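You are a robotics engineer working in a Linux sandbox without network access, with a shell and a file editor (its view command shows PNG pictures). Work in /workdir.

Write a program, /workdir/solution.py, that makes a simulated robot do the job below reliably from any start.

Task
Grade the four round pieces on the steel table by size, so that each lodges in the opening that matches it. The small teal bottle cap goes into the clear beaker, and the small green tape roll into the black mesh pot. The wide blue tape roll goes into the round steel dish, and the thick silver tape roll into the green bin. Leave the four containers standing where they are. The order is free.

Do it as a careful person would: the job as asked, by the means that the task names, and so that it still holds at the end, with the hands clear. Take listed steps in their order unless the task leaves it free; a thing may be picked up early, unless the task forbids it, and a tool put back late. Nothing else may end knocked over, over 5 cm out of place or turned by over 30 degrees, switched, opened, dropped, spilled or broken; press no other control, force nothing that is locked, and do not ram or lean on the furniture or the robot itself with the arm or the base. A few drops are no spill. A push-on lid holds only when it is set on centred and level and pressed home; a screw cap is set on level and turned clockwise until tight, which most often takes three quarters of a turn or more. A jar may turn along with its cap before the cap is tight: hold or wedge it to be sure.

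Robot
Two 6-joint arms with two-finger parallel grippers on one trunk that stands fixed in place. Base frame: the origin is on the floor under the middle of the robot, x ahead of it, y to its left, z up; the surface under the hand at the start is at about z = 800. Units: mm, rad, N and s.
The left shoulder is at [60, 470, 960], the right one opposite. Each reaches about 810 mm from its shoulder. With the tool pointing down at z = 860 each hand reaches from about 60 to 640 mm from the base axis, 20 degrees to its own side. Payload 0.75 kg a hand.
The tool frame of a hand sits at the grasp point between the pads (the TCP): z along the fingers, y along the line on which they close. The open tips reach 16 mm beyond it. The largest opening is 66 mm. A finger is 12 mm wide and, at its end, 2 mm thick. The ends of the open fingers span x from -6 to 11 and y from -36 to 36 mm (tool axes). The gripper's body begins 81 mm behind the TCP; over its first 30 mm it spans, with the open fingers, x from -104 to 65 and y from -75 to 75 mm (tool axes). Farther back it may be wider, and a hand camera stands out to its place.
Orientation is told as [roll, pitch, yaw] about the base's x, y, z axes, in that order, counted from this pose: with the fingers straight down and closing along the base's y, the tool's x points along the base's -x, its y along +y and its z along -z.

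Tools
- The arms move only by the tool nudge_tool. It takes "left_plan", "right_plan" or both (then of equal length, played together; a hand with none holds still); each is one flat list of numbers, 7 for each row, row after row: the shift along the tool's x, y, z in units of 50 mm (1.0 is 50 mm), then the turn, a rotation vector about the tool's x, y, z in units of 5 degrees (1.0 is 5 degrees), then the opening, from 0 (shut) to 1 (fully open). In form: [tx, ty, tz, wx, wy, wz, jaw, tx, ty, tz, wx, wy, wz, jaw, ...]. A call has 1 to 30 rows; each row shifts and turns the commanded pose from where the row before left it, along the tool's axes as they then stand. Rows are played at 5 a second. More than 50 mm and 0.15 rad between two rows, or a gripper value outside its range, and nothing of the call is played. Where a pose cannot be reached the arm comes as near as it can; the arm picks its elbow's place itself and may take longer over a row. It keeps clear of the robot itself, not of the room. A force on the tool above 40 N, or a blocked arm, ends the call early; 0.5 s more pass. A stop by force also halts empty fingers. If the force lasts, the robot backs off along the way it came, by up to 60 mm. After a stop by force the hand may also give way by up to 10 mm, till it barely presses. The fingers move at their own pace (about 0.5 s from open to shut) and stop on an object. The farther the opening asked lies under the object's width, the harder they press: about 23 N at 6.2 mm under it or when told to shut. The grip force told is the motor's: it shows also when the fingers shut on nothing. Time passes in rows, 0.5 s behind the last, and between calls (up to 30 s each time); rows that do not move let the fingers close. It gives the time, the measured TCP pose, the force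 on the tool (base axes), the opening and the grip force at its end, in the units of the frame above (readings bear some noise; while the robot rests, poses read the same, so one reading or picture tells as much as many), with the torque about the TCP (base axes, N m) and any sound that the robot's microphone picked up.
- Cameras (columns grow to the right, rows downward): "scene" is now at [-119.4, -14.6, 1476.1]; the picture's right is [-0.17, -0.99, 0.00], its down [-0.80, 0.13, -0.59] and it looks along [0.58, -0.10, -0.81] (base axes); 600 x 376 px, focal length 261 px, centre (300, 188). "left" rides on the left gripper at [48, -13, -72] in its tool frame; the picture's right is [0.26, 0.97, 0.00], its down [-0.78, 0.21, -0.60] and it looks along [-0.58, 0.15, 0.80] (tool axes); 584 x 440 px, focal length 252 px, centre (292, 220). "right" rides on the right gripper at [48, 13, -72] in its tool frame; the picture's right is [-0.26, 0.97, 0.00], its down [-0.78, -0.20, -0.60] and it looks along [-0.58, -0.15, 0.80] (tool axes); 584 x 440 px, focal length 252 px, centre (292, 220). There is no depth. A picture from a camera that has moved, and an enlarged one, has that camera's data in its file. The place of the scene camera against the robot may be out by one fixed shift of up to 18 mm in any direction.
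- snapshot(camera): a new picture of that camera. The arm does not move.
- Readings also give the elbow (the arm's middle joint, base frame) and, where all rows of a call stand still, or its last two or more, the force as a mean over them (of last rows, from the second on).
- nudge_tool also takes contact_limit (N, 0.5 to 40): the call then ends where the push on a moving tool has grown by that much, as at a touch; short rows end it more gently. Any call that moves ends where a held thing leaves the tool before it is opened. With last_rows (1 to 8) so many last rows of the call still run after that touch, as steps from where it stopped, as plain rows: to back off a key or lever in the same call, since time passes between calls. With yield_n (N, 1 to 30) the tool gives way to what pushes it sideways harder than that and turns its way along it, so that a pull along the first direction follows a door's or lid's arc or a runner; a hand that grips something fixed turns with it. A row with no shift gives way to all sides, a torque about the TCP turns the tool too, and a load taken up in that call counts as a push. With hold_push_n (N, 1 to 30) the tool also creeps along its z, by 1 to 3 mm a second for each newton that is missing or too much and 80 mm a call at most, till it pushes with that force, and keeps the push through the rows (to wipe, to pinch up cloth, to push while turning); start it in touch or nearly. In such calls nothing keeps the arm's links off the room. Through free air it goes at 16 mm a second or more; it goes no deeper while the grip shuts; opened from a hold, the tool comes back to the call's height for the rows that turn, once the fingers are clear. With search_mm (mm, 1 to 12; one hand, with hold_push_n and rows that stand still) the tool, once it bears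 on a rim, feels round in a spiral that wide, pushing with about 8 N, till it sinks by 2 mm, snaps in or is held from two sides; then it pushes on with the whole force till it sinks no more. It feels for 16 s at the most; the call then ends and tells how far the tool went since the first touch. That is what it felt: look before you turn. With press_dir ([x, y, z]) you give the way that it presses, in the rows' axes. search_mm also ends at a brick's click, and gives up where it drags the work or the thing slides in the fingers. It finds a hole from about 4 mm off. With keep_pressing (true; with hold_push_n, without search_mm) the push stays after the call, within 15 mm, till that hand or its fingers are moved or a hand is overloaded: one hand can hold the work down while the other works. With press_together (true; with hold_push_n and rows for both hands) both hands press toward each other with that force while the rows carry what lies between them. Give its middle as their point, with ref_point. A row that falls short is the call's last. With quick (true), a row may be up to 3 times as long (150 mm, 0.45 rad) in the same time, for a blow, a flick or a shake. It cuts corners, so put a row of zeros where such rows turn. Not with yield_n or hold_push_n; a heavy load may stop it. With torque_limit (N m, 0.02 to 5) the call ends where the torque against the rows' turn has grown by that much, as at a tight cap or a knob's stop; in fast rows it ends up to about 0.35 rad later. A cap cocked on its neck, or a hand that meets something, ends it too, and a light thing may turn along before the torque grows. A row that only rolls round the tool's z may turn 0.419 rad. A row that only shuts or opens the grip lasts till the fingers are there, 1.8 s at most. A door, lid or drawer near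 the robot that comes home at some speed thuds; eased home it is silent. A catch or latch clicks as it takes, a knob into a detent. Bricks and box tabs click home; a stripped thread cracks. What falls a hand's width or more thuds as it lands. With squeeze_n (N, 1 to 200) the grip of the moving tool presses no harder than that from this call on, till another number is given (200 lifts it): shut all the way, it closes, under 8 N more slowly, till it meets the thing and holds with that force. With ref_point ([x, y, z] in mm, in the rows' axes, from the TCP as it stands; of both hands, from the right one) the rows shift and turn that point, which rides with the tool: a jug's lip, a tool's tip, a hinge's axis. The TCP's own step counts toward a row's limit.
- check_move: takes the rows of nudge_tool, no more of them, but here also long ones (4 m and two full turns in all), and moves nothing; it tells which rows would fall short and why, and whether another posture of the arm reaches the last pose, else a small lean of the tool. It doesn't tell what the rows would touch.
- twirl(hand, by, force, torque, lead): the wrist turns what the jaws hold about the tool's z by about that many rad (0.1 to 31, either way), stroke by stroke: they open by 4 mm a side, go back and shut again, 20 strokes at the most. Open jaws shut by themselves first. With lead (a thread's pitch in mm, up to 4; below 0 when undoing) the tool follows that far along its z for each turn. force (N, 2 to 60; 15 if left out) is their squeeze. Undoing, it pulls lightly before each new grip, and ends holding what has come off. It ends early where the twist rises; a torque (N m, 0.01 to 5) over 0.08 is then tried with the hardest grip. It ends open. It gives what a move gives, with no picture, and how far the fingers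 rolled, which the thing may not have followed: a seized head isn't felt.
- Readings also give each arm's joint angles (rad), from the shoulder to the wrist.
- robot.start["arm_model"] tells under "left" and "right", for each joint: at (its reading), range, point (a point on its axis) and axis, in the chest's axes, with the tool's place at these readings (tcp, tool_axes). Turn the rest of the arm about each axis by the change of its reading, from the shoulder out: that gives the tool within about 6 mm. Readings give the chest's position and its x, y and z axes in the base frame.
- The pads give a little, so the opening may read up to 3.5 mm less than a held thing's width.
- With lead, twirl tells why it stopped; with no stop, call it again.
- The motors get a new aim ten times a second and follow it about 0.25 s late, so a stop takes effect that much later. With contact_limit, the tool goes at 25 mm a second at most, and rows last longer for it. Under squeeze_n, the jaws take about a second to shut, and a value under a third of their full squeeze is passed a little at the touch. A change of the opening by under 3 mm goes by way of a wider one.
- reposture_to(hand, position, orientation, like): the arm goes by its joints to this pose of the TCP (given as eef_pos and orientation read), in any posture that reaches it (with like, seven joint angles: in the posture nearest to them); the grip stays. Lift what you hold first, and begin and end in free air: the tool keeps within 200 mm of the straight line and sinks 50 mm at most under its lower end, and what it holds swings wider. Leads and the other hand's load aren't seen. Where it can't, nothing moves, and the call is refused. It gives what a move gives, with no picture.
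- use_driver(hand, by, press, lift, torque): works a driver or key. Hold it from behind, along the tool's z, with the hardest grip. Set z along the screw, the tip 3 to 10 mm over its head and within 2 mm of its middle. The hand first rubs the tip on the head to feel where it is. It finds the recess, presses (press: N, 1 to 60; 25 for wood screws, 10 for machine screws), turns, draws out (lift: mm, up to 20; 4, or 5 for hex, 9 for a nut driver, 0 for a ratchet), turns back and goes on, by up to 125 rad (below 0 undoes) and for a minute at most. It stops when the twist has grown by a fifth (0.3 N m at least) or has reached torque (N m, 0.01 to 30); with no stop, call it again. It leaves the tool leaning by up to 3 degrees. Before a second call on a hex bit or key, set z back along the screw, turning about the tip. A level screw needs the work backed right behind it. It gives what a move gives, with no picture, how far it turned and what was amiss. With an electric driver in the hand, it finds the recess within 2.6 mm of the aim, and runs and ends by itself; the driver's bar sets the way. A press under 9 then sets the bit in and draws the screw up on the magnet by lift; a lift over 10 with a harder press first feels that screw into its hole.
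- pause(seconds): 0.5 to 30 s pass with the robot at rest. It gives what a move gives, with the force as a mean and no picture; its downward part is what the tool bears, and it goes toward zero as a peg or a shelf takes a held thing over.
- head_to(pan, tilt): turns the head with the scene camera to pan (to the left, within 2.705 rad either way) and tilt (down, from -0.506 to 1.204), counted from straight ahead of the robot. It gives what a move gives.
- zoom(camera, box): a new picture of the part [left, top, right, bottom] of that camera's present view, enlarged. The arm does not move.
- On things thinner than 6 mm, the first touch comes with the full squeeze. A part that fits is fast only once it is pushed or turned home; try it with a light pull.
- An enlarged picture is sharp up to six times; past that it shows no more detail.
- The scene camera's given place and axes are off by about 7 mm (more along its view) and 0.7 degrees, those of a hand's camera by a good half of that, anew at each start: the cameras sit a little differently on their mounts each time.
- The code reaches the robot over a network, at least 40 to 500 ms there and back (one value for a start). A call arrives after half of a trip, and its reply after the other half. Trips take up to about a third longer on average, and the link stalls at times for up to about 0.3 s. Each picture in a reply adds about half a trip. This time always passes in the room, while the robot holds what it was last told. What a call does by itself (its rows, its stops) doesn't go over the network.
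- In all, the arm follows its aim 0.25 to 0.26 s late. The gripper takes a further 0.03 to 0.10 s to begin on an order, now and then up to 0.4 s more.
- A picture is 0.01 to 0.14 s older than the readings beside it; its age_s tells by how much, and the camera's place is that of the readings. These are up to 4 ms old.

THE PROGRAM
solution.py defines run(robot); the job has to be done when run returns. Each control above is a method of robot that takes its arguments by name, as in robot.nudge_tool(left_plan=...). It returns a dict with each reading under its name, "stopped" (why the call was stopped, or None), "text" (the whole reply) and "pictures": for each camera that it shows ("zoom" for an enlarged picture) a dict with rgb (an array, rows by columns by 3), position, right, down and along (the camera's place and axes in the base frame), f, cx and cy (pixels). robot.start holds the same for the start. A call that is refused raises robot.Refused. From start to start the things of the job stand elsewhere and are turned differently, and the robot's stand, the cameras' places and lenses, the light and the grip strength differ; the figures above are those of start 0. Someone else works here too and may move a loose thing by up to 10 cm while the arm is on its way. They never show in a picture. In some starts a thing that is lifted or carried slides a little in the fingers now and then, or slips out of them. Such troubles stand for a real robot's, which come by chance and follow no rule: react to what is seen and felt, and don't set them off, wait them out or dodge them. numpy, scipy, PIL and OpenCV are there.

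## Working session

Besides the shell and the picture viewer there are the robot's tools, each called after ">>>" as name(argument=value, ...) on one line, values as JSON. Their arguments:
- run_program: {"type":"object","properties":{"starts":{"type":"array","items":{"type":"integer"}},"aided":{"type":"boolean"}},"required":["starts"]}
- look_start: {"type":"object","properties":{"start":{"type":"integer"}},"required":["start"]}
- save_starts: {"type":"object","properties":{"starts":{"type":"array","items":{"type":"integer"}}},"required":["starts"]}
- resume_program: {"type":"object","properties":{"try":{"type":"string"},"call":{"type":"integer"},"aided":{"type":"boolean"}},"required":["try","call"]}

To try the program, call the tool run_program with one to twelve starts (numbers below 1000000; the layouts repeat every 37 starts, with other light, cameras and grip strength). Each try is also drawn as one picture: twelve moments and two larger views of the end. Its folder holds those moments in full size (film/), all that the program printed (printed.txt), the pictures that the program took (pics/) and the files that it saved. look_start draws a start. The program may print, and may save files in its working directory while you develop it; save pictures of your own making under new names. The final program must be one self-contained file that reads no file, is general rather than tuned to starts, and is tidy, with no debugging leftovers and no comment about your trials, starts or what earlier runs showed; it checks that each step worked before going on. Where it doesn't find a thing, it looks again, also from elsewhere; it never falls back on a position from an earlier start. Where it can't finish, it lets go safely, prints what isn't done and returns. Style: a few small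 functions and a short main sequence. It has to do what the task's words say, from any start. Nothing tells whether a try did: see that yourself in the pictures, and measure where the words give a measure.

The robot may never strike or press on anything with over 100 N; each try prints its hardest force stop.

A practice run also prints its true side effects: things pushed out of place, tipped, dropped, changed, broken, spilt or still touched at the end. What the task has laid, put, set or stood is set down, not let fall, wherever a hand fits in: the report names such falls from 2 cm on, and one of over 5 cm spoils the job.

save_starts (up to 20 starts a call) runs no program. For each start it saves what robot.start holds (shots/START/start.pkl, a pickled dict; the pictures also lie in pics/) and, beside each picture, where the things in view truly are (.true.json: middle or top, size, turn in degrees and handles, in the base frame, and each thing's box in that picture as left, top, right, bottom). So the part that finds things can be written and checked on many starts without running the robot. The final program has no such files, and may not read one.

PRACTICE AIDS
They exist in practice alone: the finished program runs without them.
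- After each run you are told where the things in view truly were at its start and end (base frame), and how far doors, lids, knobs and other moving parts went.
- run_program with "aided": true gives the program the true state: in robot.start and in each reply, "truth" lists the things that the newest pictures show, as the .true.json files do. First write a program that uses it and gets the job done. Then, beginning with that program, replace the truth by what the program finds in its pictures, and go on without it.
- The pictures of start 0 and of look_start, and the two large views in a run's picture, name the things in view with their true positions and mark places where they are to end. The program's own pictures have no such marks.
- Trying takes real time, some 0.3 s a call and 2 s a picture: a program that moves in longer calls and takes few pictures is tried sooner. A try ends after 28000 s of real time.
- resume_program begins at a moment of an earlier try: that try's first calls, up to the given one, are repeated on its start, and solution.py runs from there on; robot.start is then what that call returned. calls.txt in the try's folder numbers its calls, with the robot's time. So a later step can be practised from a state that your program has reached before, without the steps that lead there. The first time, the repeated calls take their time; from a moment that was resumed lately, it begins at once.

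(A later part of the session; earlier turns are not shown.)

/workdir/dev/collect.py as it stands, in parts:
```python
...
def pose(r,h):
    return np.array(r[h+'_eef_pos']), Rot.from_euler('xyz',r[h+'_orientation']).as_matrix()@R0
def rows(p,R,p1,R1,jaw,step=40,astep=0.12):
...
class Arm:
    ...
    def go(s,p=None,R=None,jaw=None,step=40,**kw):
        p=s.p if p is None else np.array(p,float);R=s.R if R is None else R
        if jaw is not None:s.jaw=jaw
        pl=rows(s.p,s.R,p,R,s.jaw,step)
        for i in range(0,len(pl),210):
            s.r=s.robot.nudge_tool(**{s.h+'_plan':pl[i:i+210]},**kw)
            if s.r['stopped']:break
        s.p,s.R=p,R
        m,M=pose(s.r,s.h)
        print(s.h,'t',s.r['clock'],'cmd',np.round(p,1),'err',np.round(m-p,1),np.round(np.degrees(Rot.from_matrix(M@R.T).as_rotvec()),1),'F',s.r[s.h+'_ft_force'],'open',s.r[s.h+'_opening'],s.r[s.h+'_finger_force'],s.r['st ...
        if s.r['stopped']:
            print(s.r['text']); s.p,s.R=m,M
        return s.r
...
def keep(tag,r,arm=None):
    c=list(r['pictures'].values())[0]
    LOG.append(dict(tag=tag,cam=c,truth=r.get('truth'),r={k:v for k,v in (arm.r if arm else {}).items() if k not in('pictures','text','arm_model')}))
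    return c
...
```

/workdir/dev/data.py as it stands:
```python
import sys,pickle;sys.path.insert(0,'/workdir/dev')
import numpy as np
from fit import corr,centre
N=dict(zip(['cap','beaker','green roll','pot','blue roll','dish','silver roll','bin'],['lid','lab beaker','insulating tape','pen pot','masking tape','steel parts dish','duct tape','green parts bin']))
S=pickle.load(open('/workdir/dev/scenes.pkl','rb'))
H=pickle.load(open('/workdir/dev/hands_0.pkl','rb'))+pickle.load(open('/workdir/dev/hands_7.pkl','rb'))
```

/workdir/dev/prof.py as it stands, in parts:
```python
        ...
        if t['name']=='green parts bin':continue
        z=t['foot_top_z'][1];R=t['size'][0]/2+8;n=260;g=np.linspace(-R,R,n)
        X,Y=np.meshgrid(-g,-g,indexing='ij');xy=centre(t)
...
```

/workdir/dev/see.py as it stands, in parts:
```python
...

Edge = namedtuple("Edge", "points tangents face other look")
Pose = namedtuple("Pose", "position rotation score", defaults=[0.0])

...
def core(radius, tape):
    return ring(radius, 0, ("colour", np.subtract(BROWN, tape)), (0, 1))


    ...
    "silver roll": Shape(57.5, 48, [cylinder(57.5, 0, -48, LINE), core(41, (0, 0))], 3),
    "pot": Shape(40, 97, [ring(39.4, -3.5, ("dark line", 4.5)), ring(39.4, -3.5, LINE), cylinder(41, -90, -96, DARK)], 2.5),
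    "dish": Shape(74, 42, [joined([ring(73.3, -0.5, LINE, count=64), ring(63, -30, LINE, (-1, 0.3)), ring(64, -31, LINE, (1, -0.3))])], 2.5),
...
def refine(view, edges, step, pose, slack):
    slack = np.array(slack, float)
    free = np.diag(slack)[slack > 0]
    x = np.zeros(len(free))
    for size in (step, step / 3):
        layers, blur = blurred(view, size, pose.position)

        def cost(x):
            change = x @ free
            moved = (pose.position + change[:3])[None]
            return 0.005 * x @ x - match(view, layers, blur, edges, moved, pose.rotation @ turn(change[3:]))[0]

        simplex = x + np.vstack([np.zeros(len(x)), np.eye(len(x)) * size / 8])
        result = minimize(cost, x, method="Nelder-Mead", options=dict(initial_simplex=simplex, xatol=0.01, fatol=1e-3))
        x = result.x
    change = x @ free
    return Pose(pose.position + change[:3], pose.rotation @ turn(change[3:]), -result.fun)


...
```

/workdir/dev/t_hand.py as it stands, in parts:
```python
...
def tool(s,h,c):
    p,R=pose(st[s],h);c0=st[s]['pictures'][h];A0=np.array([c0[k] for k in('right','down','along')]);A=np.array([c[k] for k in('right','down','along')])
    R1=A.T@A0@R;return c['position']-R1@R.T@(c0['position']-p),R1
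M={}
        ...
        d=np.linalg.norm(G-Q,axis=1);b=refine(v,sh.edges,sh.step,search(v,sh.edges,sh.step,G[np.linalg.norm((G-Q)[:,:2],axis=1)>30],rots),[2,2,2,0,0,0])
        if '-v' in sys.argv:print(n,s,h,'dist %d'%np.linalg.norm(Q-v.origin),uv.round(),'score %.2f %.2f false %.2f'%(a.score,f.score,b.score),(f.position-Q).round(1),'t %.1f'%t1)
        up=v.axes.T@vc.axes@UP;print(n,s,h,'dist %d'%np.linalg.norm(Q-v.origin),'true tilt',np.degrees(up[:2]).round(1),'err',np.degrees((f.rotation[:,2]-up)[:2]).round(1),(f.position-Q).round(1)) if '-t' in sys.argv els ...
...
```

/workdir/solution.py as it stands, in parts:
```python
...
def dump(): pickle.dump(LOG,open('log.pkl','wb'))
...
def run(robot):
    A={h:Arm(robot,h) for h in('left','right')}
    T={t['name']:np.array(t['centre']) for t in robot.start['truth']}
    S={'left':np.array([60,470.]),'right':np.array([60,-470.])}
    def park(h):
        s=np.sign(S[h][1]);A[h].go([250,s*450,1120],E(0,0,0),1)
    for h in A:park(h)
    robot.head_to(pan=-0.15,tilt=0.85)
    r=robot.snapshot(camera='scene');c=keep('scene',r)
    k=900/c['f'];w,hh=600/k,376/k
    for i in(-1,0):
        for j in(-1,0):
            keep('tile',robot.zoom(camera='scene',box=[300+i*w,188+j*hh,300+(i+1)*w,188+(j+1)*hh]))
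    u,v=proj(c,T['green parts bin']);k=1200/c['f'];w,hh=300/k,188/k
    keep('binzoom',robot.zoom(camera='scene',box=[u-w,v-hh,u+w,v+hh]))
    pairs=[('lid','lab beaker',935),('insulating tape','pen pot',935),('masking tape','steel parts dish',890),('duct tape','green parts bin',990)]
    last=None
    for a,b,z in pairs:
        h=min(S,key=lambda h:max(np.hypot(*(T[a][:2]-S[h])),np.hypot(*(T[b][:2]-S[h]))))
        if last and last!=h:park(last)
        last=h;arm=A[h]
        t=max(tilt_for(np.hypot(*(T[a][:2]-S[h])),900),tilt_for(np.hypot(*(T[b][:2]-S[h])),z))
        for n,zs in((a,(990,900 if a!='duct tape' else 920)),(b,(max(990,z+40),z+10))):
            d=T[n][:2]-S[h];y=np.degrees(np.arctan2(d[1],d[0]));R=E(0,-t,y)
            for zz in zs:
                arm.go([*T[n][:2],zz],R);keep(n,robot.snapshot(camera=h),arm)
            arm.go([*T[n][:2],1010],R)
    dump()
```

```bash
cd /workdir/dev; cat > core.py <<'E'
"""Sorts the four round pieces on the table into their containers.

Things are found by fitting models of their edges to pictures: all over the table with the scene camera, then with a
hand camera while the hand comes down. Hand poses are chosen on a height map of the table. Lengths are in mm. The
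origin of a thing is the middle of its top.
"""
from collections import Counter, namedtuple

import cv2
import numpy as np
from scipy.optimize import minimize
from scipy.spatial.transform import Rotation

TABLE = 800.0
TABLE_MIDDLE, TABLE_SPAN = np.array([490.0, -100.0]), (300, 530)
CRUISE = 955.0  # the lowest point of a travelling hand and its load
FULL_OPENING = 66.0
BLOCKED_FORCE = 15.0
TRIES = 6
UP = np.array([0.0, 0.0, 1.0])
FINGERS_DOWN = np.diag([-1.0, 1.0, -1.0])

Pose = namedtuple("Pose", "position rotation score", defaults=[0.0])
Edge = namedtuple("Edge", "points tangents face other look")
Shape = namedtuple("Shape", "outline height hollow edges step least_score")
Job = namedtuple("Job", "container grip_radius grip_width grip_depth")

JOBS = {
    "silver roll": Job("bin", 48, 19, 22),
    "blue roll": Job("dish", 47, 17.5, 16),
    "green roll": Job("pot", 24.3, 14, 13),
    "cap": Job("beaker", 0, 39, 15),
}


class Setback(Exception):
    """A step did not work out; the table has to be looked over again."""


# ---------------------------------------------------------------- geometry

def turn(degrees):
    return Rotation.from_rotvec(np.radians(degrees)).as_matrix()


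def hand_rotation(yaw, lean, toward):
    """Fingers down and turned by yaw, then leaned so that they point toward that bearing (degrees)."""
    return turn(lean * turn(toward * UP) @ [0, -1, 0]) @ turn(yaw * UP) @ FINGERS_DOWN


def placed(points, pose):
    return pose.position + points @ pose.rotation.T


def circle(radius, z=0.0, count=48):
    angle = np.arange(count) * 2 * np.pi / count
    return np.c_[radius * np.cos(angle), radius * np.sin(angle), np.full(count, z)]


def rectangle(x, y, z):
    return np.array([(x, y, z), (-x, y, z), (-x, -y, z), (x, -y, z)], float)


def lattice(*axes):
    return np.stack(np.meshgrid(*axes), -1).reshape(-1, len(axes))


# ---------------------------------------------------------------- models of the things and the hand

# How an edge looks. Colours are steps in log(red / green) and log(blue / green), from outside to inside.
LINE, DARK = ("line", 0), ("dark", 0)
TEAL, GREEN, BLUE = ("colour", (-0.7, 0.03)), ("colour", (-0.52, -0.48)), ("colour", (-0.24, 0.45))
CORE_ON_SILVER, CORE_ON_GREEN, CORE_ON_BLUE = ("colour", (0.12, -0.18)), ("colour", (0.64, 0.3)), ("colour", (0.36, -0.63))


def ring(radius, z, look, face=(0, 0), other=(0, 0), count=48):
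    """A round edge that shows where just one of its two faces does; these are given as (outward, upward)."""
    out = circle(1, 0, count)
    normals = [a * out + b * UP for a, b in (face, other)]
    return Edge(circle(radius, z, count), np.cross(UP, out) * (face[1] * other[0] or 1), *normals, look)


def straight(start, end, face, other, look, spacing):
    """A straight edge that shows where just one of its two faces does; these are given by their normals."""
    run = np.subtract(end, start)
    count = int(np.linalg.norm(run) / spacing)
    points = start + (np.arange(count)[:, None] + 0.5) / count * run
    tangent = run * np.sign(run @ np.cross(face, other))
    return Edge(points, *(np.tile(vector, (count, 1)) for vector in (tangent, face, other)), look)


def joined(*edges):
    return Edge(*(np.concatenate(part) for part in list(zip(*edges))[:4]), edges[0].look)


def cylinder(radius, top, foot, look):
    return joined(ring(radius, top, look, (0, 1), (1, 0), 32), ring(radius, foot, look, (0, -1), (1, 0), 32))


def flanks(radius, height):
    facets, ridges = circle(1, 0, 20), circle(radius, 0, 40)[1::2]
    return joined(*(straight(point, point - height * UP, face, other, LINE, 14)
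                    for point, face, other in zip(ridges, facets, np.roll(facets, -1, 0))))


def bin_edges():
    back, front = (0, 1, -0.03), (0, -1, -0.06)
    edges = [((-74, 116, 0), (74, 116, 0), UP, back), ((-69, 112.5, -125), (69, 112.5, -125), -UP, back),
             ((-71, -120, -61.5), (71, -120, -61.5), UP, front), ((-69, -112.5, -125), (69, -112.5, -125), -UP, front)]
    for s in (-1, 1):
        side, top_back, top_front = (s, 0, -0.04), (74 * s, 116, 0), (74 * s, -120, 0)
        foot_back, foot_front = (69 * s, 112.5, -125), (69 * s, -112.5, -125)
        edges += [(top_back, top_front, UP, side), (foot_back, foot_front, -UP, side),
                  (top_back, foot_back, back, side), (top_front, foot_front, front, side)]
    return joined(*(straight(*edge, GREEN, 18) for edge in edges))


# In the order of searching: what is found is left out of the picture for the fainter things after it.
SHAPES = {
    "blue roll": Shape(circle(56), 25, [], [cylinder(56, 0, -25, BLUE), ring(41, 0, CORE_ON_BLUE, (0, 1))], 3, 0.4),
    "silver roll": Shape(circle(57.5), 48, [], [cylinder(57.5, 0, -48, LINE), ring(41, 0, CORE_ON_SILVER, (0, 1))], 3, 0.5),
    "green roll": Shape(circle(31, 0, 28), 19, [], [cylinder(31, 0, -19, GREEN), ring(20.6, 0, CORE_ON_GREEN, (0, 1))], 3, 0.4),
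    "cap": Shape(circle(19.7, 0, 20), 24, [], [cylinder(19, -1, -24.5, TEAL)], 3, 0.4),
    "bin": Shape(rectangle(75, 120, 0), 125, [rectangle(67, 110, -120)], [bin_edges()], 9, 0.4),
    "dish": Shape(circle(74), 42, [circle(r, z) for r, z in ((72, -10), (69, -20), (66, -30), (63, -35))],
                  [joined(ring(73.3, -0.5, LINE, count=64), ring(63, -30, LINE, (-1, 0.3)), ring(64, -31, LINE, (1, -0.3)))],
                  2.5, 0.5),
    "pot": Shape(circle(41), 97, [circle(37, -92)],
                 [ring(39.4, -3.5, ("dark line", 4.5)), ring(39.4, -3.5, LINE), cylinder(41, -90, -96, DARK)], 2.5, 0.4),
    "beaker": Shape(circle(36), 94, [circle(33.5, -90)],
                    [ring(34.6, 0, ("dark line", 1.3)), ring(34.6, 0, LINE), flanks(34.6, 94)], 2, 0.45),
}


def hull(name):
    shape = SHAPES[name]
    return np.vstack([shape.outline, shape.outline - shape.height * UP])


def finger(opening, side, backs):
    """The corners of a finger's cross-sections so far back from its tip, in tool axes."""
    corners = []
    for back in backs:
        inner, outer = opening / 2 + 0.085 * back, opening / 2 + min(1.56 + 0.43 * back, 26)
        near, far = 8.9 + 0.2 * back, -0.8 - 0.33 * back
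        corners += [(x, side * y, 16 - back) for x, y in ((near, outer), (near, inner), (far, inner), (far, outer))]
    return np.array(corners)


def finger_edges(opening):
    edges = []
    for side in (-1, 1):
        tip, root = finger(opening, side, [0]), finger(opening, side, [40])
        edges += [(tip[0], root[0], (1, 0, 0), (0, side, 0.4)), (tip[2], root[2], (0, -side, 0), (-1, 0, 0.3)),
                  (tip[0], tip[2], (0, -side, 0), UP)]
    return [joined(*(straight(*edge, DARK, 2) for edge in edges))]


def fingers(opening):
    return np.vstack([finger(opening, side, range(0, 61, 4)) for side in (-1, 1)])


def hand_body(sign):
    """Points on the fingers' roots, their rail, the camera and the housing, in tool axes."""
    return np.vstack([lattice([-30, 0, 27], [-36, 0, 36], [-50]),
                      lattice(np.linspace(-40, 25, 4), np.linspace(-77, 77, 9), [-78, -105]),
                      lattice([35, 62], -13 * sign + np.array([-13, 13]), [-70, -100]),
                      lattice([-120, -95, -67], [-22, 0, 22], [-88])])


# ---------------------------------------------------------------- seeing

class View:
    """A picture with its camera: brightness and colour in logs, the way its edges run, and which parts count."""

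    def __init__(self, picture):
        red, green, blue = np.moveaxis(np.log(picture["rgb"].astype(np.float32) + 10), 2, 0)
        self.shades = np.dstack([(red + green + blue) / 3, red - green, blue - green])
        smooth = cv2.GaussianBlur(self.shades[..., 0], (0, 0), 0.6)
        across, down = cv2.Sobel(smooth, -1, 1, 0), cv2.Sobel(smooth, -1, 0, 1)
        energy = cv2.GaussianBlur(across ** 2 + down ** 2, (0, 0), 1.5)
        self.grain = np.dstack([across ** 2 - down ** 2, 2 * across * down]) / (energy + 3 * np.median(energy) + 1e-6)[..., None]
        self.clear = np.ones_like(red)
        self.origin = np.array(picture["position"], float)
        self.axes = np.array([picture["right"], picture["down"], picture["along"]], float)
        self.f = float(picture["f"])
        self.centre = np.array([picture["cx"], picture["cy"]], np.float32) - 0.5

    def hide(self, points):
        local = (points - self.origin) @ self.axes.T
        if local[:, 2].max() > 5:
            outline = cv2.convexHull(np.int32(self.centre + self.f * local[:, :2] / np.maximum(local[:, 2:], 5)))
            cv2.fillConvexPoly(self.clear, outline, 0)
            cv2.polylines(self.clear, [outline], True, 0, 5)

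    def blurred(self, step, position):
        """The layers, blurred to suit a search in such steps at that place, and the blur in pixels."""
        blur = float(max(0.9, 0.4 * step * self.f / np.linalg.norm(position - self.origin)))
        return [np.dstack([cv2.GaussianBlur(layer, (0, 0), blur), self.clear]) for layer in (self.shades, self.grain)], blur


def evidence(look, layers, u, v, du, dv, reach):
    """How strongly an edge of that look shows at (u, v) across (du, dv), and whether these spots are in view."""
    kind, value = look
    shades, grain = layers
    if kind == "line":
        on = cv2.remap(grain, u, v, cv2.INTER_LINEAR)
        return on[..., 0] * (du * du - dv * dv) + on[..., 1] * 2 * du * dv, on[..., 2] > 0.9
    inside, outside = (cv2.remap(shades, u + k * du, v + k * dv, cv2.INTER_LINEAR) for k in (reach, -reach))
    step = inside - outside
    if kind == "colour":
        red, blue = np.float32(value / np.dot(value, value))
        along = step[..., 1] * red + step[..., 2] * blue
        strength = (along - abs(step[..., 1] * blue - step[..., 2] * red)) * (along < 2.2)
    elif kind == "dark":
        strength = -step[..., 0]
    else:
        strength = 2 * (np.minimum(inside[..., 0], outside[..., 0]) - cv2.remap(shades, u, v, cv2.INTER_LINEAR)[..., 0])
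    strength = np.maximum(strength, 0)
    return strength / (strength + 0.3), np.minimum(inside[..., 3], outside[..., 3]) > 0.9


def match(view, layers, blur, edges, positions, rotation):
    """How well the picture shows these edges at each of the positions, from 0 to about 1."""
    places = np.float32((positions - view.origin) @ view.axes.T)
    total = seen = wanted = 0
    for edge in edges:
        points, tangents, face, other = (np.float32(part @ (view.axes @ rotation).T) for part in edge[:4])
        side = np.float32(places @ face.T + (points * face).sum(1) <= 0) - (places @ other.T + (points * other).sum(1) < 0)
        depth = np.maximum(places[:, 2:] + points[:, 2], 5)
        x, y = (places[:, :1] + points[:, 0]) / depth, (places[:, 1:2] + points[:, 1]) / depth
        du, dv = tangents[:, 1] - y * tangents[:, 2], x * tangents[:, 2] - tangents[:, 0]
        unit = side / np.sqrt(du * du + dv * dv + 1e-9)
        reach = 2 * blur + (edge.look[1] / 2 * view.f / depth if edge.look[0] == "dark line" else 0)
        u, v = view.centre[0] + view.f * x, view.centre[1] + view.f * y
        strength, clear = evidence(edge.look, layers, u, v, du * unit, dv * unit, reach)
        total += (abs(side) * clear * strength).sum(1)
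        seen += (abs(side) * clear).sum(1)
        wanted += abs(side).sum(1)
    return total / (0.75 * seen + 0.25 * wanted + 1)


def fit(view, edges, step, guess, span, turns=((0, 0, 0),), slack=(0, 0, 0)):
    """The best pose for the edges within span of the guess, from a grid search with these turns, then refined.

    Slack is the turn in degrees about the thing's own axes that the refining may take as likely."""
    axes = [np.arange(-(reach // size), reach // size + 1) * size for reach, size in zip(span, (step, step, 1.5 * step))]
    positions = guess.position + lattice(*axes)
    layers, blur = view.blurred(step, guess.position)
    best = guess._replace(score=-1)
    for rotation in guess.rotation @ turn(turns):
        for part in np.array_split(positions, len(positions) // 2000 + 1):
            scores = match(view, layers, blur, edges, part, rotation)
            if scores.max() > best.score:
                best = Pose(part[scores.argmax()], rotation, scores.max())
    free = np.diag([8, 8, 8, *slack])[np.flatnonzero([8, 8, 8, *slack])]
    amounts = np.zeros(len(free))

    def moved(amounts):
        change = amounts @ free
        return best.position + change[:3], best.rotation @ turn(change[3:])

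    def cost(amounts):
        position, rotation = moved(amounts)
        return 0.005 * amounts @ amounts - match(view, layers, blur, edges, position[None], rotation)[0]

    for size in (step, step / 3):
        layers, blur = view.blurred(size, best.position)
        simplex = amounts + np.vstack([np.zeros(len(free)), np.eye(len(free)) * size / 8])
        result = minimize(cost, amounts, method="Nelder-Mead", options=dict(initial_simplex=simplex, xatol=0.01, fatol=1e-3))
        amounts = result.x
    return Pose(*moved(amounts), -result.fun)


def locate(view, name, guess, span, any_turn=False, tilt=0):
    """Where the thing is near the guess, or None if it doesn't show there."""
    shape = SHAPES[name]
    yaws = [0] if name != "bin" else np.arange(0, 360, 7.5) if any_turn else [-5, 0, 5]
    pose = fit(view, shape.edges, shape.step, guess, span, np.outer(yaws, UP), (tilt, tilt, 5 * (name == "bin")))
    return pose if pose.score > shape.least_score else None


def standing(name, xy, rotation=np.eye(3)):
    return Pose(np.array([*xy[:2], TABLE + SHAPES[name].height]), rotation)


def scene_view(robot):
    """The middle of the scene camera's view, put together from four enlarged pictures."""
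    whole = robot.start["pictures"]["scene"]
    height, width = np.array(whole["rgb"].shape[:2]) * whole["f"] / 900
    tiles = [[robot.zoom(camera="scene", box=[left, top, left + width, top + height])["pictures"]["zoom"]
              for left in (whole["cx"] - width, whole["cx"])] for top in (whole["cy"] - height, whole["cy"])]
    return View(dict(tiles[0][0], rgb=np.vstack([np.hstack([tile["rgb"] for tile in row]) for row in tiles])))


def on_table(view, name, guess, span):
    """Where the thing stands on the table by the scene camera, or None."""
    pose = locate(view, name, guess, (*span, 0), any_turn=True)
    if pose is None:
        return None
    view.hide(placed(hull(name), pose))
    ray = pose.position - view.origin
    return pose._replace(position=view.origin + ray * (guess.position[2] - view.origin[2]) / ray[2])


def survey(robot):
    view = scene_view(robot)
    found = {name: on_table(view, name, standing(name, TABLE_MIDDLE), TABLE_SPAN) for name in SHAPES}
    return {name: pose for name, pose in found.items() if pose}


# ---------------------------------------------------------------- an arm

class Arm:
    """One arm. Its joints are soft, so every move starts from the measured pose and is repeated until it is there."""

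    def __init__(self, robot, side):
        self.robot, self.side, self.sign = robot, side, 1 if side == "left" else -1
        self.shoulder = np.add(robot.start["chest position"], robot.start["arm_model"][side]["point"][1])
        self.body = hand_body(self.sign)
        self.level = np.eye(3)  # from the hand's turn as read to its turn as seen
        self.shift = np.zeros(3)  # from where the scene camera puts a thing to where this hand finds it
        self.mount_errors = []  # from where the camera sees the fingers to where they are read, in tool axes
        self.jaw, self.load, self.grip, self.taken_from = FULL_OPENING, None, None, None
        self.read(robot.start)
        camera = View(robot.start["pictures"][side])
        self.camera = Pose((camera.origin - self.position) @ self.rotation, camera.axes @ self.rotation)

    @property
    def rotation(self):
        return self.level @ self.read_rotation

    def read(self, reply):
        self.position = np.array(reply[self.side + "_eef_pos"], float)
        self.read_rotation = Rotation.from_euler("xyz", reply[self.side + "_orientation"]).as_matrix() @ FINGERS_DOWN
        self.opening = reply[self.side + "_opening"]
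        self.blocked = bool(reply.get("stopped")) or reply[self.side + "_ft_force"][2] > BLOCKED_FORCE

    def play(self, rows):
        plan = [float(value) for row in rows for value in (*row, self.jaw / FULL_OPENING)]
        self.read(self.robot.nudge_tool(**{self.side + "_plan": plan}))
        if self.load and self.opening < JOBS[self.load].grip_width / 2:
            lost, self.load = self.load, None
            raise Setback(f"the {lost} slipped out of the fingers")

    def nudge(self, position, rotation, row_length=35):
        way = position - self.position
        twist = np.degrees(Rotation.from_matrix(self.rotation.T @ rotation).as_rotvec())
        count = int(min(30, max(np.linalg.norm(way) / row_length, np.linalg.norm(twist) / 6.5) + 1))
        self.play([(*(way @ self.read_rotation @ turn(twist * row / count) / 50 / count), *(twist / 5 / count))
                   for row in range(count)])

    def move(self, position, rotation):
        for _ in range(4):
            if np.linalg.norm(position - self.position) < 6 and np.allclose(rotation, self.rotation, atol=0.03):
                break
            self.nudge(position, rotation)

    def lower(self, position, rotation, step):
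        """Comes down to the position in steps, and stops where something is in the way."""
        for _ in range(25):
            self.nudge(np.array([*position[:2], max(position[2], self.position[2] - step)]), rotation, step / 2)
            if self.blocked or self.position[2] < position[2] + 2:
                break
        return self.position[2] - position[2]

    def set_jaw(self, opening):
        self.jaw = min(opening, FULL_OPENING)
        self.play(np.zeros((3, 6)))

    def load_points(self):
        return placed(hull(self.load), self.grip) if self.load else np.zeros((0, 3))

    def cruise_height(self, rotation):
        return CRUISE - (np.vstack([fingers(self.opening), self.body, self.load_points()]) @ rotation[2]).min()

    def rise(self):
        height = self.cruise_height(self.rotation)
        if self.position[2] < height - 10:
            self.move(np.array([*self.position[:2], height]), self.rotation)

    def park(self):
        self.rise()
        self.move(np.array([250, 450 * self.sign, 1120]), FINGERS_DOWN)

    def bearing(self, position):
        return np.degrees(np.arctan2(*(position - self.shoulder)[1::-1]))

    def strain(self, positions, rotations):
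        """A cost for poses near full stretch; endless beyond it and where the wrist would have to flip."""
        axis = rotations[..., 2]
        wrist = positions - 200 * axis - self.shoulder
        distance, flat = np.linalg.norm(wrist, axis=-1), np.linalg.norm(wrist[..., :2], axis=-1)
        forearm = np.arctan2(wrist[..., 2], flat) - np.arccos(np.minimum(distance / 606, 1))
        bend = (axis * wrist)[..., :2].sum(-1) / flat * np.sin(forearm) - axis[..., 2] * np.cos(forearm)
        return np.where((distance < 586) & (bend > 0.25), 0.5 * np.maximum(distance - 560, 0), np.inf)

    def look(self):
        """A picture from this hand with the fingers and their load left out; notes how the load sits in them."""
        view = View(self.robot.snapshot(camera=self.side)["pictures"][self.side])
        self.read_rotation = view.axes.T @ self.camera.rotation
        self.position = view.origin - self.read_rotation @ self.camera.position
        tool = Pose(self.position, self.rotation)
        view.axes, view.origin = view.axes @ self.level.T, placed(self.camera.position, tool)
        if not self.load and self.opening > 40:
            seen = fit(view, finger_edges(self.opening), 1.5, tool, (12, 12, 12))
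            if seen.score > 0.45:
                self.mount_errors.append((tool.position - seen.position) @ tool.rotation)
        if self.mount_errors:
            view.origin += tool.rotation @ np.median(self.mount_errors, 0)
        for side in (-1, 1):
            view.hide(placed(finger(self.opening, side, [0, 57, 68]), tool))
        if self.load:
            guess = Pose(placed(self.grip.position, tool), tool.rotation @ self.grip.rotation)
            seen = locate(view, self.load, guess, (9, 9, 9), tilt=8)
            if seen:
                self.grip = Pose((seen.position - tool.position) @ tool.rotation, tool.rotation.T @ seen.rotation)
            view.hide(placed(self.load_points(), tool))
        return view


# ---------------------------------------------------------------- choosing hand poses

class HeightMap:
    """The heights on the table, cell by square millimetre, with every thing grown sideways and upward."""
    CORNER, SIZE = np.array([-200, -1000]), (1300, 1800)

    def __init__(self, things, sideways, upward):
        heights = np.full(self.SIZE, TABLE, np.float32)
        for name in sorted(things, key=JOBS.__contains__):
            for outline in (SHAPES[name].outline, *SHAPES[name].hollow):
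                points = placed(outline, things[name])
                cv2.fillConvexPoly(heights, self.cells(points)[:, ::-1].copy(), points[:, 2].max() + upward)
        disc = np.hypot(*np.mgrid[-15:16, -15:16]) <= sideways
        self.heights = cv2.dilate(heights, np.uint8(disc))

    def cells(self, points):
        return np.int32(np.round(points[:, :2] - self.CORNER))

    def lowest(self, positions, points):
        """How low these points, given from the TCP, can come straight down with the TCP over each position."""
        stride = np.array([self.SIZE[1], 1])
        index = (self.cells(positions) @ stride)[:, None] + np.int32(np.round(points[:, :2])) @ stride
        return (self.heights.take(index, mode="clip") - points[:, 2]).max(1)


def release_opening(piece):
    """Wide enough that the piece cannot jam between the fingers as it tips."""
    job = JOBS[piece]
    return np.hypot(job.grip_width, job.grip_depth) + 4


def plan_release(arm, piece, grip, things, maps):
    """The cost, the place of the piece in its container's axes and the hand's rotation for the shortest fall."""
    job, container = JOBS[piece], things[JOBS[piece].container]
    floor = SHAPES[job.container].hollow[-1]
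    room = floor[:, :2].max(0) - SHAPES[piece].outline[:, 0].max()
    spots = lattice(np.linspace(-1, 1, 7), np.linspace(-1, 1, 7))
    centre = placed(-SHAPES[piece].height / 2 * UP, grip)
    near = np.vstack([placed(hull(piece), grip), fingers((job.grip_width + release_opening(piece)) / 2)])
    rest = container.position[2] + floor[0, 2] + SHAPES[piece].height / 2
    targets = placed(np.c_[spots * room, np.zeros(len(spots))], container)
    bearing = arm.bearing(container.position + arm.shift)
    best = (np.inf, None, None)
    for yaw, lean, toward in lattice(range(-90, 91, 15), range(0, 61, 5), range(-40, 41, 20)):
        rotation = hand_rotation(bearing + yaw, lean, bearing + toward)
        tilt = np.degrees(np.arccos(np.clip((rotation @ grip.rotation)[2, 2], -1, 1)))
        if tilt > 45 or (lean == 0 and toward != 0):
            continue
        positions = targets - rotation @ centre
        positions[:, 2] = CRUISE - (near @ rotation[2]).min()
        cost = arm.strain(positions + arm.shift * (1, 1, 0), rotation)
        if np.isinf(cost).all():
            continue
        positions[:, 2] = np.maximum(maps[0].lowest(positions, near @ rotation.T), maps[1].lowest(positions, arm.body @ rotation.T))
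        centres = positions + rotation @ centre
        cost += centres[:, 2] - rest + 4 * (spots ** 2).sum(1) + 0.03 * abs(yaw) + 0.03 * abs(toward) + 0.1 * tilt
        cost[centres[:, 2] > container.position[2] + 15] = np.inf
        if cost.min() < best[0]:
            best = (cost.min(), centres[cost.argmin()] - container.position, rotation)
    return best


def grip_pose(arm, piece, lean):
    """The piece in tool axes as the leaning fingers take it: across its middle, or by its wall beside the camera."""
    job, rotation = JOBS[piece], hand_rotation(0, lean, 0).T
    return Pose(np.array([4, arm.sign * job.grip_radius, 11]) + (job.grip_depth - 5) * rotation[:, 2], rotation)


def pick_opening(piece):
    return min(JOBS[piece].grip_width + 28, FULL_OPENING)


def height_maps(things, piece):
    """A tight map for the fingers and their load, and a roomy one for the rest of the hand."""
    others = {name: pose for name, pose in things.items() if name != piece}
    return HeightMap(others, 3.5, 0), HeightMap(others, 13, 6)


def plan_grasp(arm, piece, things):
    """The grip and the hand's rotation that keep clear of the neighbours and suit the container best."""
    maps, top = height_maps(things, piece), things[piece].position
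    bearing = arm.bearing(top + arm.shift)
    hand = np.vstack([fingers(pick_opening(piece)), arm.body])
    best = (np.inf, None, None)
    for lean in range(0, 46, 5):
        grip, options = grip_pose(arm, piece, lean), []
        for yaw in range(-105, 106, 15):
            rotation = hand_rotation(bearing + yaw, lean, bearing + yaw)
            position = top - rotation @ grip.position
            above = np.array([*position[:2], arm.cruise_height(rotation) + SHAPES[piece].height - JOBS[piece].grip_depth])
            tight, roomy = (max(0, heights.lowest(position[None], hand @ rotation.T)[0] - position[2]) for heights in maps)
            strain = arm.strain(np.array([position, above]) + arm.shift * (1, 1, 0), rotation).max()
            options.append((strain + 20 * tight + roomy + 0.05 * abs(yaw) + 0.3 * lean, rotation))
        cost, rotation = min(options, key=lambda option: option[0])
        if cost < best[0]:
            cost += plan_release(arm, piece, grip, things, maps)[0]
        if cost < best[0]:
            best = (cost, grip, rotation)
    return best


# ---------------------------------------------------------------- steps

def view_from_above(arm, target, distance):
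    """Brings the hand camera to where it sees the target past the fingers and their load, and takes a picture."""
    aside = arm.load is not None and JOBS[arm.load].grip_radius > 40
    ray = np.array([-0.25, -0.45 * arm.sign, 1] if aside else [-0.18 if arm.load else -0.28, 0, 1])
    bearing, options = arm.bearing(target), []
    for lean in range(0, 51, 5):
        rotation = hand_rotation(bearing, lean, bearing)
        nearest, way = target - rotation @ arm.camera.position, -rotation @ ray / np.linalg.norm(ray)
        position = nearest + way * max(distance, (arm.cruise_height(rotation) - nearest[2]) / way[2])
        options.append((arm.strain(position, rotation) + 0.2 * lean, position, rotation))
    cost, position, rotation = min(options, key=lambda option: option[0])
    if np.isinf(cost):
        raise Setback(f"the {arm.side} hand cannot get a view of the place")
    arm.rise()
    arm.move(position, rotation)
    return arm.look()


def sight(arm, name, guess, view, span, whole):
    """Finds a thing on the table in a hand's picture; a large one in full view also tells how the hand leans."""
    levelling = whole and SHAPES[name].outline[:, 0].max() > 50
    seen = locate(view, name, guess, span, tilt=5 if levelling else 0)
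    if seen and levelling:
        righting = turn(np.degrees(np.cross(seen.rotation[:, 2], UP)))
        arm.level = righting @ arm.level
        seen = Pose(arm.position + righting @ (seen.position - arm.position), righting @ seen.rotation, seen.score)
    return seen


def first_sight(arm, name, things, span):
    guess = things[name]._replace(position=things[name].position + arm.shift)
    view = view_from_above(arm, guess.position, max(160, 2.4 * SHAPES[name].outline.max()))
    seen = sight(arm, name, guess, view, (span, span, 24), whole=True)
    if not seen:
        raise Setback(f"the {name} is not where it was seen")
    arm.shift = seen.position - things[name].position
    return seen


def home_in(arm, name, seen, rotation, offset):
    """Comes down to just over a thing, looking on the way. Offset gives the goal of the TCP from the thing's origin."""
    hidden = name in ("bin", "dish")
    arm.move(np.array([*(seen.position + offset())[:2], arm.cruise_height(rotation)]), rotation)
    for gap in (45, 25, 10, 8, 8, 8):
        height = seen.position[2] + gap - (np.vstack([fingers(arm.opening), arm.load_points()]) @ rotation[2]).min()
        goal = np.array([*(seen.position + offset())[:2], min(height, arm.position[2] + 3)])
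        if arm.lower(goal, rotation, 40) > 8:
            raise Setback(f"something is in the way over the {name}")
        span = 9 if hidden else 24 if gap == 45 else 12
        again = sight(arm, name, seen, arm.look(), (span, span, span / 2), whole=name in JOBS and gap == 45)
        if not again and not hidden:
            raise Setback(f"the {name} is no longer under the hand")
        seen = again or seen
        if gap <= 10 and np.linalg.norm((seen.position + offset() - arm.position)[:2]) < 2.5:
            break
    return seen.position + offset()


def pick(arm, piece, things):
    arm.set_jaw(FULL_OPENING)
    seen = first_sight(arm, piece, things, 60)
    cost, grip, rotation = plan_grasp(arm, piece, things)
    if np.isinf(cost):
        raise Setback(f"the {arm.side} hand cannot take the {piece} to its container")
    arm.set_jaw(pick_opening(piece))
    goal = home_in(arm, piece, seen, rotation, lambda: -rotation @ grip.position)
    if arm.lower(goal, rotation, 12) > 6:
        raise Setback(f"the fingers did not get down to the {piece}")
    arm.set_jaw(0)
    if abs(arm.opening - JOBS[piece].grip_width) > 5:
        arm.set_jaw(pick_opening(piece))
        raise Setback(f"the fingers missed the {piece}")
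    arm.load, arm.grip, arm.taken_from = piece, grip, Pose(arm.position, rotation)
    arm.rise()


def let_go(arm):
    piece, arm.load = arm.load, None
    arm.set_jaw(release_opening(piece))
    arm.rise()


def put_back(arm):
    position, rotation, _ = arm.taken_from
    arm.rise()
    arm.move(np.array([*position[:2], arm.cruise_height(rotation)]), rotation)
    arm.lower(position, rotation, 12)
    let_go(arm)


def place(arm, things):
    piece, name = arm.load, JOBS[arm.load].container
    seen = first_sight(arm, name, things, 36)
    cost, spot, rotation = plan_release(arm, piece, arm.grip, things, height_maps(things, piece))
    if np.isinf(cost):
        put_back(arm)
        raise Setback(f"the {arm.side} hand cannot reach into the {name}")
    goal = home_in(arm, name, seen, rotation, lambda: spot - rotation @ placed(-SHAPES[piece].height / 2 * UP, arm.grip))
    now = on_table(scene_view(arm.robot), name, things[name], (110, 110))
    if now and np.linalg.norm(now.position - things[name].position) > 15:
        raise Setback(f"the {name} has been moved")
    if arm.lower(goal, rotation, 12) > 12:
        raise Setback(f"the {piece} did not go down into the {name}")
    let_go(arm)


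def is_inside(piece, things):
    container = things[JOBS[piece].container]
    offset = (things[piece].position - container.position) @ container.rotation
    return (abs(offset[:2]) < SHAPES[JOBS[piece].container].outline[:, :2].max(0) - 12).all()


def look_for(arms, name, spots):
    """Looks for a thing with the hand cameras, spot by spot, and tells where it stands as the scene camera would."""
    for spot in spots:
        guess = standing(name, spot)
        arm = min(arms, key=lambda arm: (arm.load is not None, np.linalg.norm(guess.position - arm.shoulder)))
        seen = locate(view_from_above(arm, guess.position + arm.shift, 280), name, guess, (150, 150, 18), any_turn=True)
        arm.park()
        if seen:
            return standing(name, seen.position - arm.shift, seen.rotation)
    raise Setback(f"the {name} is nowhere to be seen")


def sort_piece(arms, piece, things, fresh):
    """Makes one go at a piece, unless it is seen to be in its container; tells whether it is."""
    container = JOBS[piece].container
    arm = next((arm for arm in arms if arm.load), None)
    for name in (container,) if arm else (container, piece):
        if name not in fresh:
            known = [things[other].position for other in (container, name) if other in things]
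            things[name] = look_for(arms, name, [*known, *lattice([360, 580], [-450, -200, 50, 280])])
    if not arm:
        if is_inside(piece, things):
            return True
        arm = min(arms, key=lambda arm: max(np.linalg.norm((things[name].position - arm.shoulder)[:2]) + extra
                                            for name, extra in ((piece, 50), (container, 0))))
        pick(arm, piece, things)
    place(arm, things)
    return False


def run(robot):
    arms = [Arm(robot, side) for side in ("left", "right")]
    robot.head_to(pan=-0.15, tilt=0.85)
    things, done, tries, fresh = {}, set(), Counter(), None
    for piece in JOBS:
        while piece not in done and tries[piece] < TRIES:
            tries[piece] += 1
            try:
                if fresh is None:
                    for arm in arms:
                        arm.park()
                    fresh = survey(robot)
                    things.update(fresh)
                if sort_piece(arms, piece, things, fresh):
                    done.add(piece)
                    continue
            except Setback as setback:
                print(f"Trying again: {setback}.")
            fresh = None
    for arm in arms:
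        if arm.load:
            put_back(arm)
        arm.park()
    for piece in JOBS:
        if piece not in done:
            print(f"Not done: the {piece} is not in the {JOBS[piece].container}.")
E
cat > t_plan.py <<'E'
import sys,pickle,time,json
from core import *
from data import N,centre
class R: pass
for s in (map(int,sys.argv[1].split(',')) if len(sys.argv)>1 else range(20)):
    r=R();r.start=pickle.load(open(f'/workdir/shots/{s}/start.pkl','rb'))
    tr=json.load(open(f'/workdir/shots/{s}/pics/000_scene.true.json'));tr=tr['things'] if isinstance(tr,dict) else tr
    T={t['name']:t for t in tr}
    things={n:standing(n,centre(T[N[n]]),turn(UP*T[N[n]]['yaw']*(n=='bin'))) for n in SHAPES}
    arms=[Arm(r,h) for h in('left','right')];line=str(s)
    for piece,job in JOBS.items():
        t0=time.time()
        arm=min(arms,key=lambda arm:max(np.linalg.norm((things[n].position-arm.shoulder)[:2])+e for n,e in((piece,50),(job.container,0))))
        d=[np.linalg.norm((things[n].position-arm.shoulder)[:2]) for n in(piece,job.container)]
        c,g,Rr=plan_grasp(arm,piece,things)
        line+=' | %s %d %d '%(arm.side[0],*d)
        if g is None: line+='NONE';continue
        c2,spot,R2=plan_release(arm,piece,g,things,height_maps(things,piece))
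        yaw=lambda R,n:(np.degrees(np.arctan2(-R[0,1],R[1,1]))-arm.bearing(things[n].position)+180)%360-180
        fall=spot[2]-SHAPES[job.container].hollow[-1][0,2]-SHAPES[piece].height/2
        line+='L%d y%d c%d>L%d y%d t%d f%d'%(round(np.degrees(np.arccos(-Rr[2,2]))),yaw(Rr,piece),c-c2,round(np.degrees(np.arccos(-R2[2,2]))),yaw(R2,job.container),np.degrees(np.arccos(min(1,(R2@g.rotation)[2,2]))),fall)
        things[piece]=standing(piece,things[job.container].position+spot)
    print(line,'%.1fs'%(time.time()-t0))
E
ls ../shots/0/pics; python3 t_plan.py
```

```text
000_left.json
000_left.png
000_left.true.json
000_right.json
000_right.png
000_right.true.json
000_scene.json
000_scene.png
000_scene.true.json
0 | r 391 595 L0 y0 c0>L30 y-25 t29 f26 | l 503 606 L25 y0 c7>L25 y-15 t2 f2 | r 453 613 L0 y0 c0>L35 y-90 t35 f50 | r 516 599 L5 y0 c1>L25 y0 t19 f66 1.0s
1 | r 327 560 L0 y0 c0>L25 y-12 t25 f22 | l 485 624 L30 y0 c9>L30 y-15 t2 f3 | r 429 582 L0 y0 c0>L25 y-73 t24 f43 | l 571 696 L20 y0 c6>L50 y0 t30 f75 0.6s
2 | r 340 567 L0 y0 c0>L25 y2 t25 f24 | l 335 530 L0 y0 c0>L0 y-30 t0 f0 | r 442 611 L0 y0 c0>L35 y-90 t35 f50 | l 519 647 L5 y0 c1>L35 y0 t29 f71 0.8s
3 | r 280 525 L0 y0 c0>L0 y60 t0 f6 | l 457 584 L20 y0 c6>L20 y-15 t1 f1 | r 403 553 L0 y0 c0>L25 y-88 t24 f52 | r 493 556 L0 y-15 c0>L15 y0 t15 f64 1.0s
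4 | r 261 478 L0 y0 c0>L0 y60 t0 f6 | l 310 614 L20 y0 c6>L25 y-15 t5 f5 | r 472 607 L0 y0 c0>L30 y-90 t29 f47 | l 508 533 L0 y0 c0>L15 y-29 t15 f64 1.0s
5 | r 356 509 L10 y0 c3>L10 y-44 t0 f0 | l 355 570 L10 y0 c3>L10 y-44 t0 f1 | l 601 705 L25 y0 c7>L55 y18 t34 f71 | l 472 650 L0 y0 c0>L40 y0 t39 f73 0.8s
6 | r 311 513 L0 y0 c0>L0 y90 t0 f6 | l 497 598 L25 y0 c7>L25 y-15 t2 f2 | r 421 501 L0 y0 c0>L25 y-44 t24 f42 | r 480 675 L5 y0 c1>L45 y0 t40 f74 0.7s
7 | r 282 581 L5 y0 c1>L15 y30 t10 f9 | l 400 639 L30 y30 c10>L35 y-15 t5 f5 | r 455 637 L0 y0 c0>L40 y-90 t39 f53 | l 533 558 L10 y0 c3>L15 y0 t6 f64 1.0s
8 | r 348 453 L5 y0 c1>L5 y-14 t3 f2 | l 381 632 L30 y30 c10>L30 y-15 t2 f3 | r 442 636 L0 y0 c0>L40 y-90 t39 f53 | l 526 585 L5 y0 c1>L25 y0 t19 f66 1.0s
9 | r 388 547 L15 y0 c4>L15 y-44 t1 f1 | l 322 466 L0 y0 c0>L0 y0 t0 f0 | l 572 574 L20 y0 c6>L25 y58 t28 f43 | l 423 507 L0 y0 c0>L0 y0 t0 f65 1.0s
10 | r 313 576 L0 y15 c0>L0 y75 t0 f6 | l 489 600 L25 y0 c7>L25 y-15 t2 f2 | r 455 588 L0 y0 c0>L25 y-90 t24 f42 | l 553 701 L15 y0 c4>L55 y0 t40 f76 0.6s
11 | r 325 481 L0 y0 c0>L0 y-60 t0 f0 | l 324 572 L15 y0 c4>L15 y-15 t1 f1 | r 561 638 L15 y0 c4>L40 y-90 t42 f53 | l 474 490 L0 y0 c0>L0 y0 t0 f65 1.0s
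12 | r 249 466 L0 y0 c0>L0 y-90 t0 f0 | l 372 453 L0 y0 c0>L0 y0 t0 f0 | r 433 514 L5 y0 c1>L25 y-44 t25 f41 | r 516 612 L5 y-15 c2>L30 y0 t24 f67 1.0s
13 | r 261 487 L0 y0 c0>L5 y-59 t4 f4 | l 375 627 L30 y30 c10>L30 y-15 t2 f3 | r 406 503 L0 y0 c0>L25 y-75 t24 f43 | r 530 629 L5 y-15 c3>L35 y0 t29 f69 0.9s
14 | r 284 490 L0 y0 c1>L0 y-15 t0 f0 | l 448 577 L15 y0 c4>L15 y-15 t1 f1 | r 450 499 L0 y0 c0>L25 y-90 t24 f42 | r 516 680 L5 y0 c1>L45 y0 t40 f74 0.8s
15 | r 299 471 L0 y0 c0>L0 y60 t0 f6 | l 322 602 L20 y0 c6>L25 y0 t4 f4 | r 415 614 L0 y0 c0>L35 y-57 t35 f49 | l 483 519 L0 y45 c2>L0 y60 t0 f61 1.1s
16 | r 357 535 L15 y0 c4>L15 y-29 t2 f2 | l 448 735 L45 y45 c15>L60 y-9 t21 f19 | r 525 718 L20 y0 c6>L60 y-16 t43 f75 | l 568 589 L15 y0 c4>L20 y0 t5 f68 0.9s
17 | r 242 483 L0 y0 c0>L0 y0 t0 f6 | l 441 471 L0 y0 c0>L0 y0 t0 f0 | r 407 586 L0 y0 c0>L30 y-58 t29 f46 | r 477 567 L0 y0 c0>L15 y0 t15 f67 1.0s
18 | r 421 557 L5 y0 c1>L20 y-13 t17 f17 | l 392 504 L0 y0 c0>L0 y0 t0 f0 | l 527 555 L5 y0 c1>L25 y90 t25 f42 | l 459 608 L0 y0 c0>L25 y0 t24 f69 0.9s
19 | r 274 493 L5 y0 c1>L5 y0 t0 f0 | l 476 605 L25 y0 c7>L25 y-15 t2 f2 | r 564 573 L15 y0 c4>L25 y-90 t28 f42 | r 508 687 L10 y0 c3>L50 y0 t40 f75 0.7s
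```

```bash
cd /workdir; ls runs/005_start0/pics | head -20; df -h /workdir | tail -1; cat > dev/tail.py <<'E'


# ================= development logging (not part of the final program) =================
import pickle as _pk, time as _time, traceback as _tb
_LOG, _TXT, _STATE = [], [], dict(truth=None, pic=0, clock=0, calls=0)
_NAMES = dict(zip(['cap','beaker','green roll','pot','blue roll','dish','silver roll','bin'],['lid','lab beaker','insulating tape','pen pot','masking tape','steel parts dish','duct tape','green parts bin']))
def _say(*a): _TXT.append('%5.1f #%d ' % (_STATE['clock'], _STATE['calls']) + ' '.join(str(np.round(x, 1)) if isinstance(x, (np.ndarray, float, np.floating)) else str(x) for x in a))
def _true(name):
    t = [t for t in _STATE['truth'] or [] if t['name'] == _NAMES[name]]
    return t[0] if t else None
class _Proxy:
    def __init__(s, robot): s._r = robot; s.start = robot.start; s.Refused = robot.Refused
    def __getattr__(s, k):
        def call(**kw):
            r = getattr(s._r, k)(**kw); _STATE['calls'] += 1
            _STATE['clock'] = r.get('clock', _STATE['clock'])
            if r.get('pictures'):
                _STATE['pic'] += 1; _STATE['truth'] = r.get('truth')
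                for p in r['pictures'].values(): p['index'] = _STATE['pic']
            if k == 'nudge_tool':
                h = 'left' if 'left_plan' in kw else 'right'
                snd = [l for l in r['text'].split('\n') if 'sound' in l.lower() or 'heard' in l.lower()]
                _say('   nudge', h[0], len(kw[h + '_plan']) // 7, np.array(r[h + '_eef_pos']), np.degrees(r[h + '_orientation']), 'F', np.array(r[h + '_ft_force']), 'open', r[h + '_opening'], r['stopped'] or '', *snd)
            return r
        return call
_init0 = View.__init__
def _init(s, picture):
    _init0(s, picture); s.index = picture.get('index', 0)
View.__init__ = _init
_fit0 = fit
def fit(view, edges, step, guess, span, turns=((0, 0, 0),), slack=(0, 0, 0)):
    t0 = _time.process_time(); r = _fit0(view, edges, step, guess, span, turns, slack)
    name = next((n for n in SHAPES if SHAPES[n].edges is edges), 'fingers')
    t = _true(name) if name in SHAPES else None
    _LOG.append(dict(name=name, index=view.index, big=view.f > 500, origin=view.origin.copy(), axes=view.axes.copy(), f=view.f, centre=view.centre, clear=cv2.imencode('.png', np.uint8(view.clear))[1], guess=tuple(guess), span=span, turns=turns, slack=slack, result=tuple(r), truth=_STATE['truth'], clock=_STATE['clock']))
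    extra = ['vs true', r.position - np.r_[t['centre'][:2], t['foot_top_z'][1]]] if t else []
    _say(' fit', 'scene' if view.f > 500 else 'hand', 'pic%d' % view.index, name, 'score %.2f' % r.score, r.position, 'moved', r.position - guess.position if span[0] < 200 else '', *extra, '%.1fs' % (_time.process_time() - t0))
    return r
def _wrap(name):
    f = globals()[name]
    def g(*a, **k):
        _say(name, *[x for x in a if isinstance(x, str)])
        try: r = f(*a, **k)
        except Setback as e:
            _say('SETBACK', name, e); raise
        if name == 'plan_grasp' and r[1] is not None: _say('plan', r[0], 'lean', np.degrees(np.arccos(min(1, -r[2][2, 2]))))
        if name == 'first_sight': _say('shift', a[0].shift, 'level', np.degrees(Rotation.from_matrix(a[0].level).as_rotvec()), 'mount', np.median(a[0].mount_errors, 0) if a[0].mount_errors else None)
        if name == 'home_in':
            arm = a[0]; _say('homed', a[1], 'goal', r, 'off', r - arm.position, 'level', np.degrees(Rotation.from_matrix(arm.level).as_rotvec()))
            if arm.load and _true(arm.load) and _true(a[1]):
                c = placed(-SHAPES[arm.load].height / 2 * UP, arm.grip); want = r + a[3] @ c - _LAST[0].position
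                _say('CHECK', a[1], 'grip', arm.grip.position, 'want', want[:2], 'true', np.subtract(_true(arm.load)['centre'], _true(a[1])['centre'])[:2], 'believed', (arm.position + arm.rotation @ c - _LAST[0].position), 'true z', _true(arm.load)['centre'][2] - _true(a[1])['foot_top_z'][1])
        return r
    globals()[name] = g
_LAST = [None]
_sight0 = sight
def sight(*a, **k):
    r = _sight0(*a, **k); _LAST[0] = r or _LAST[0]; return r
for _n in ('survey', 'first_sight', 'plan_grasp', 'home_in', 'pick', 'place', 'let_go', 'put_back', 'look_for'): _wrap(_n)
_run0 = run
def run(robot):
    t0 = _time.time()
    try: _run0(_Proxy(robot))
    except Exception:
        _say(_tb.format_exc()); print(_tb.format_exc()[-600:])
    finally:
        print('clock %.0f real %.0f calls %d' % (_STATE['clock'], _time.time() - t0, _STATE['calls']))
        open('log.txt', 'w').write('\n'.join(_TXT) + '\n'); _pk.dump(_LOG, open('log.pkl', 'wb'))
E
cat > dev/build.sh <<'E'
#!/bin/bash
cat /workdir/dev/core.py /workdir/dev/tail.py > /workdir/solution.py
E
chmod +x dev/build.sh; dev/build.sh; python3 -c "import solution"
```

```text
000_left.json
000_left.png
000_right.json
000_right.png
000_scene.json
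000_scene.png
004_scene.json
004_scene.png
005_zoom.json
005_zoom.png
006_zoom.json
006_zoom.png
007_zoom.json
007_zoom.png
008_zoom.json
008_zoom.png
009_zoom.json
009_zoom.png
012_right.json
012_right.png
/dev/vda        252G  2.0G   80G   3% /
```

>>> run_program(starts=[0], aided=true)

```text
start 0: the program ran to its end; ended at 418 s after 293 calls; force stops 0; side effects: none; picture: runs/006_start0/film.png
truly, at the start (base frame, mm): lid middle [400.0, -81.0, 812.0], turned -90.0 degrees; lab beaker middle [506.0, -71.0, 847.0], turned 103.0 degrees; insulating tape middle [406.0, -177.0, 809.0], turned 130.0 degrees; pen pot middle [606.0, -190.0, 849.0], turned 35.0 degrees; masking tape middle [395.0, 94.0, 812.0], turned 61.0 degrees; steel parts dish middle [593.0, 181.0, 821.0], turned 38.0 degrees; duct tape middle [416.0, -307.0, 824.0], turned 14.0 degrees; green parts bin middle [655.0, -456.0, 862.0], turned -27.0 degrees
truly, at the end (base frame, mm): lab beaker middle [500.0, -73.0, 847.0], turned 101.0 degrees; insulating tape middle [605.0, -187.0, 813.0], turned 23.0 degrees; pen pot middle [606.0, -191.0, 849.0], turned 34.0 degrees; masking tape middle [596.0, 177.0, 826.0], turned 72.0 degrees; steel parts dish middle [593.0, 179.0, 821.0], turned 39.0 degrees; duct tape middle [658.0, -482.0, 828.0], turned -35.0 degrees; green parts bin middle [658.0, -459.0, 862.0], turned -26.0 degrees
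Trying again: the pot is no longer under the hand.
Trying again: the pot is no longer under the hand.
Trying again: the pot is no longer under the hand.
Trying again: the pot is no longer under the hand.
clock 416 real 883 calls 293
```

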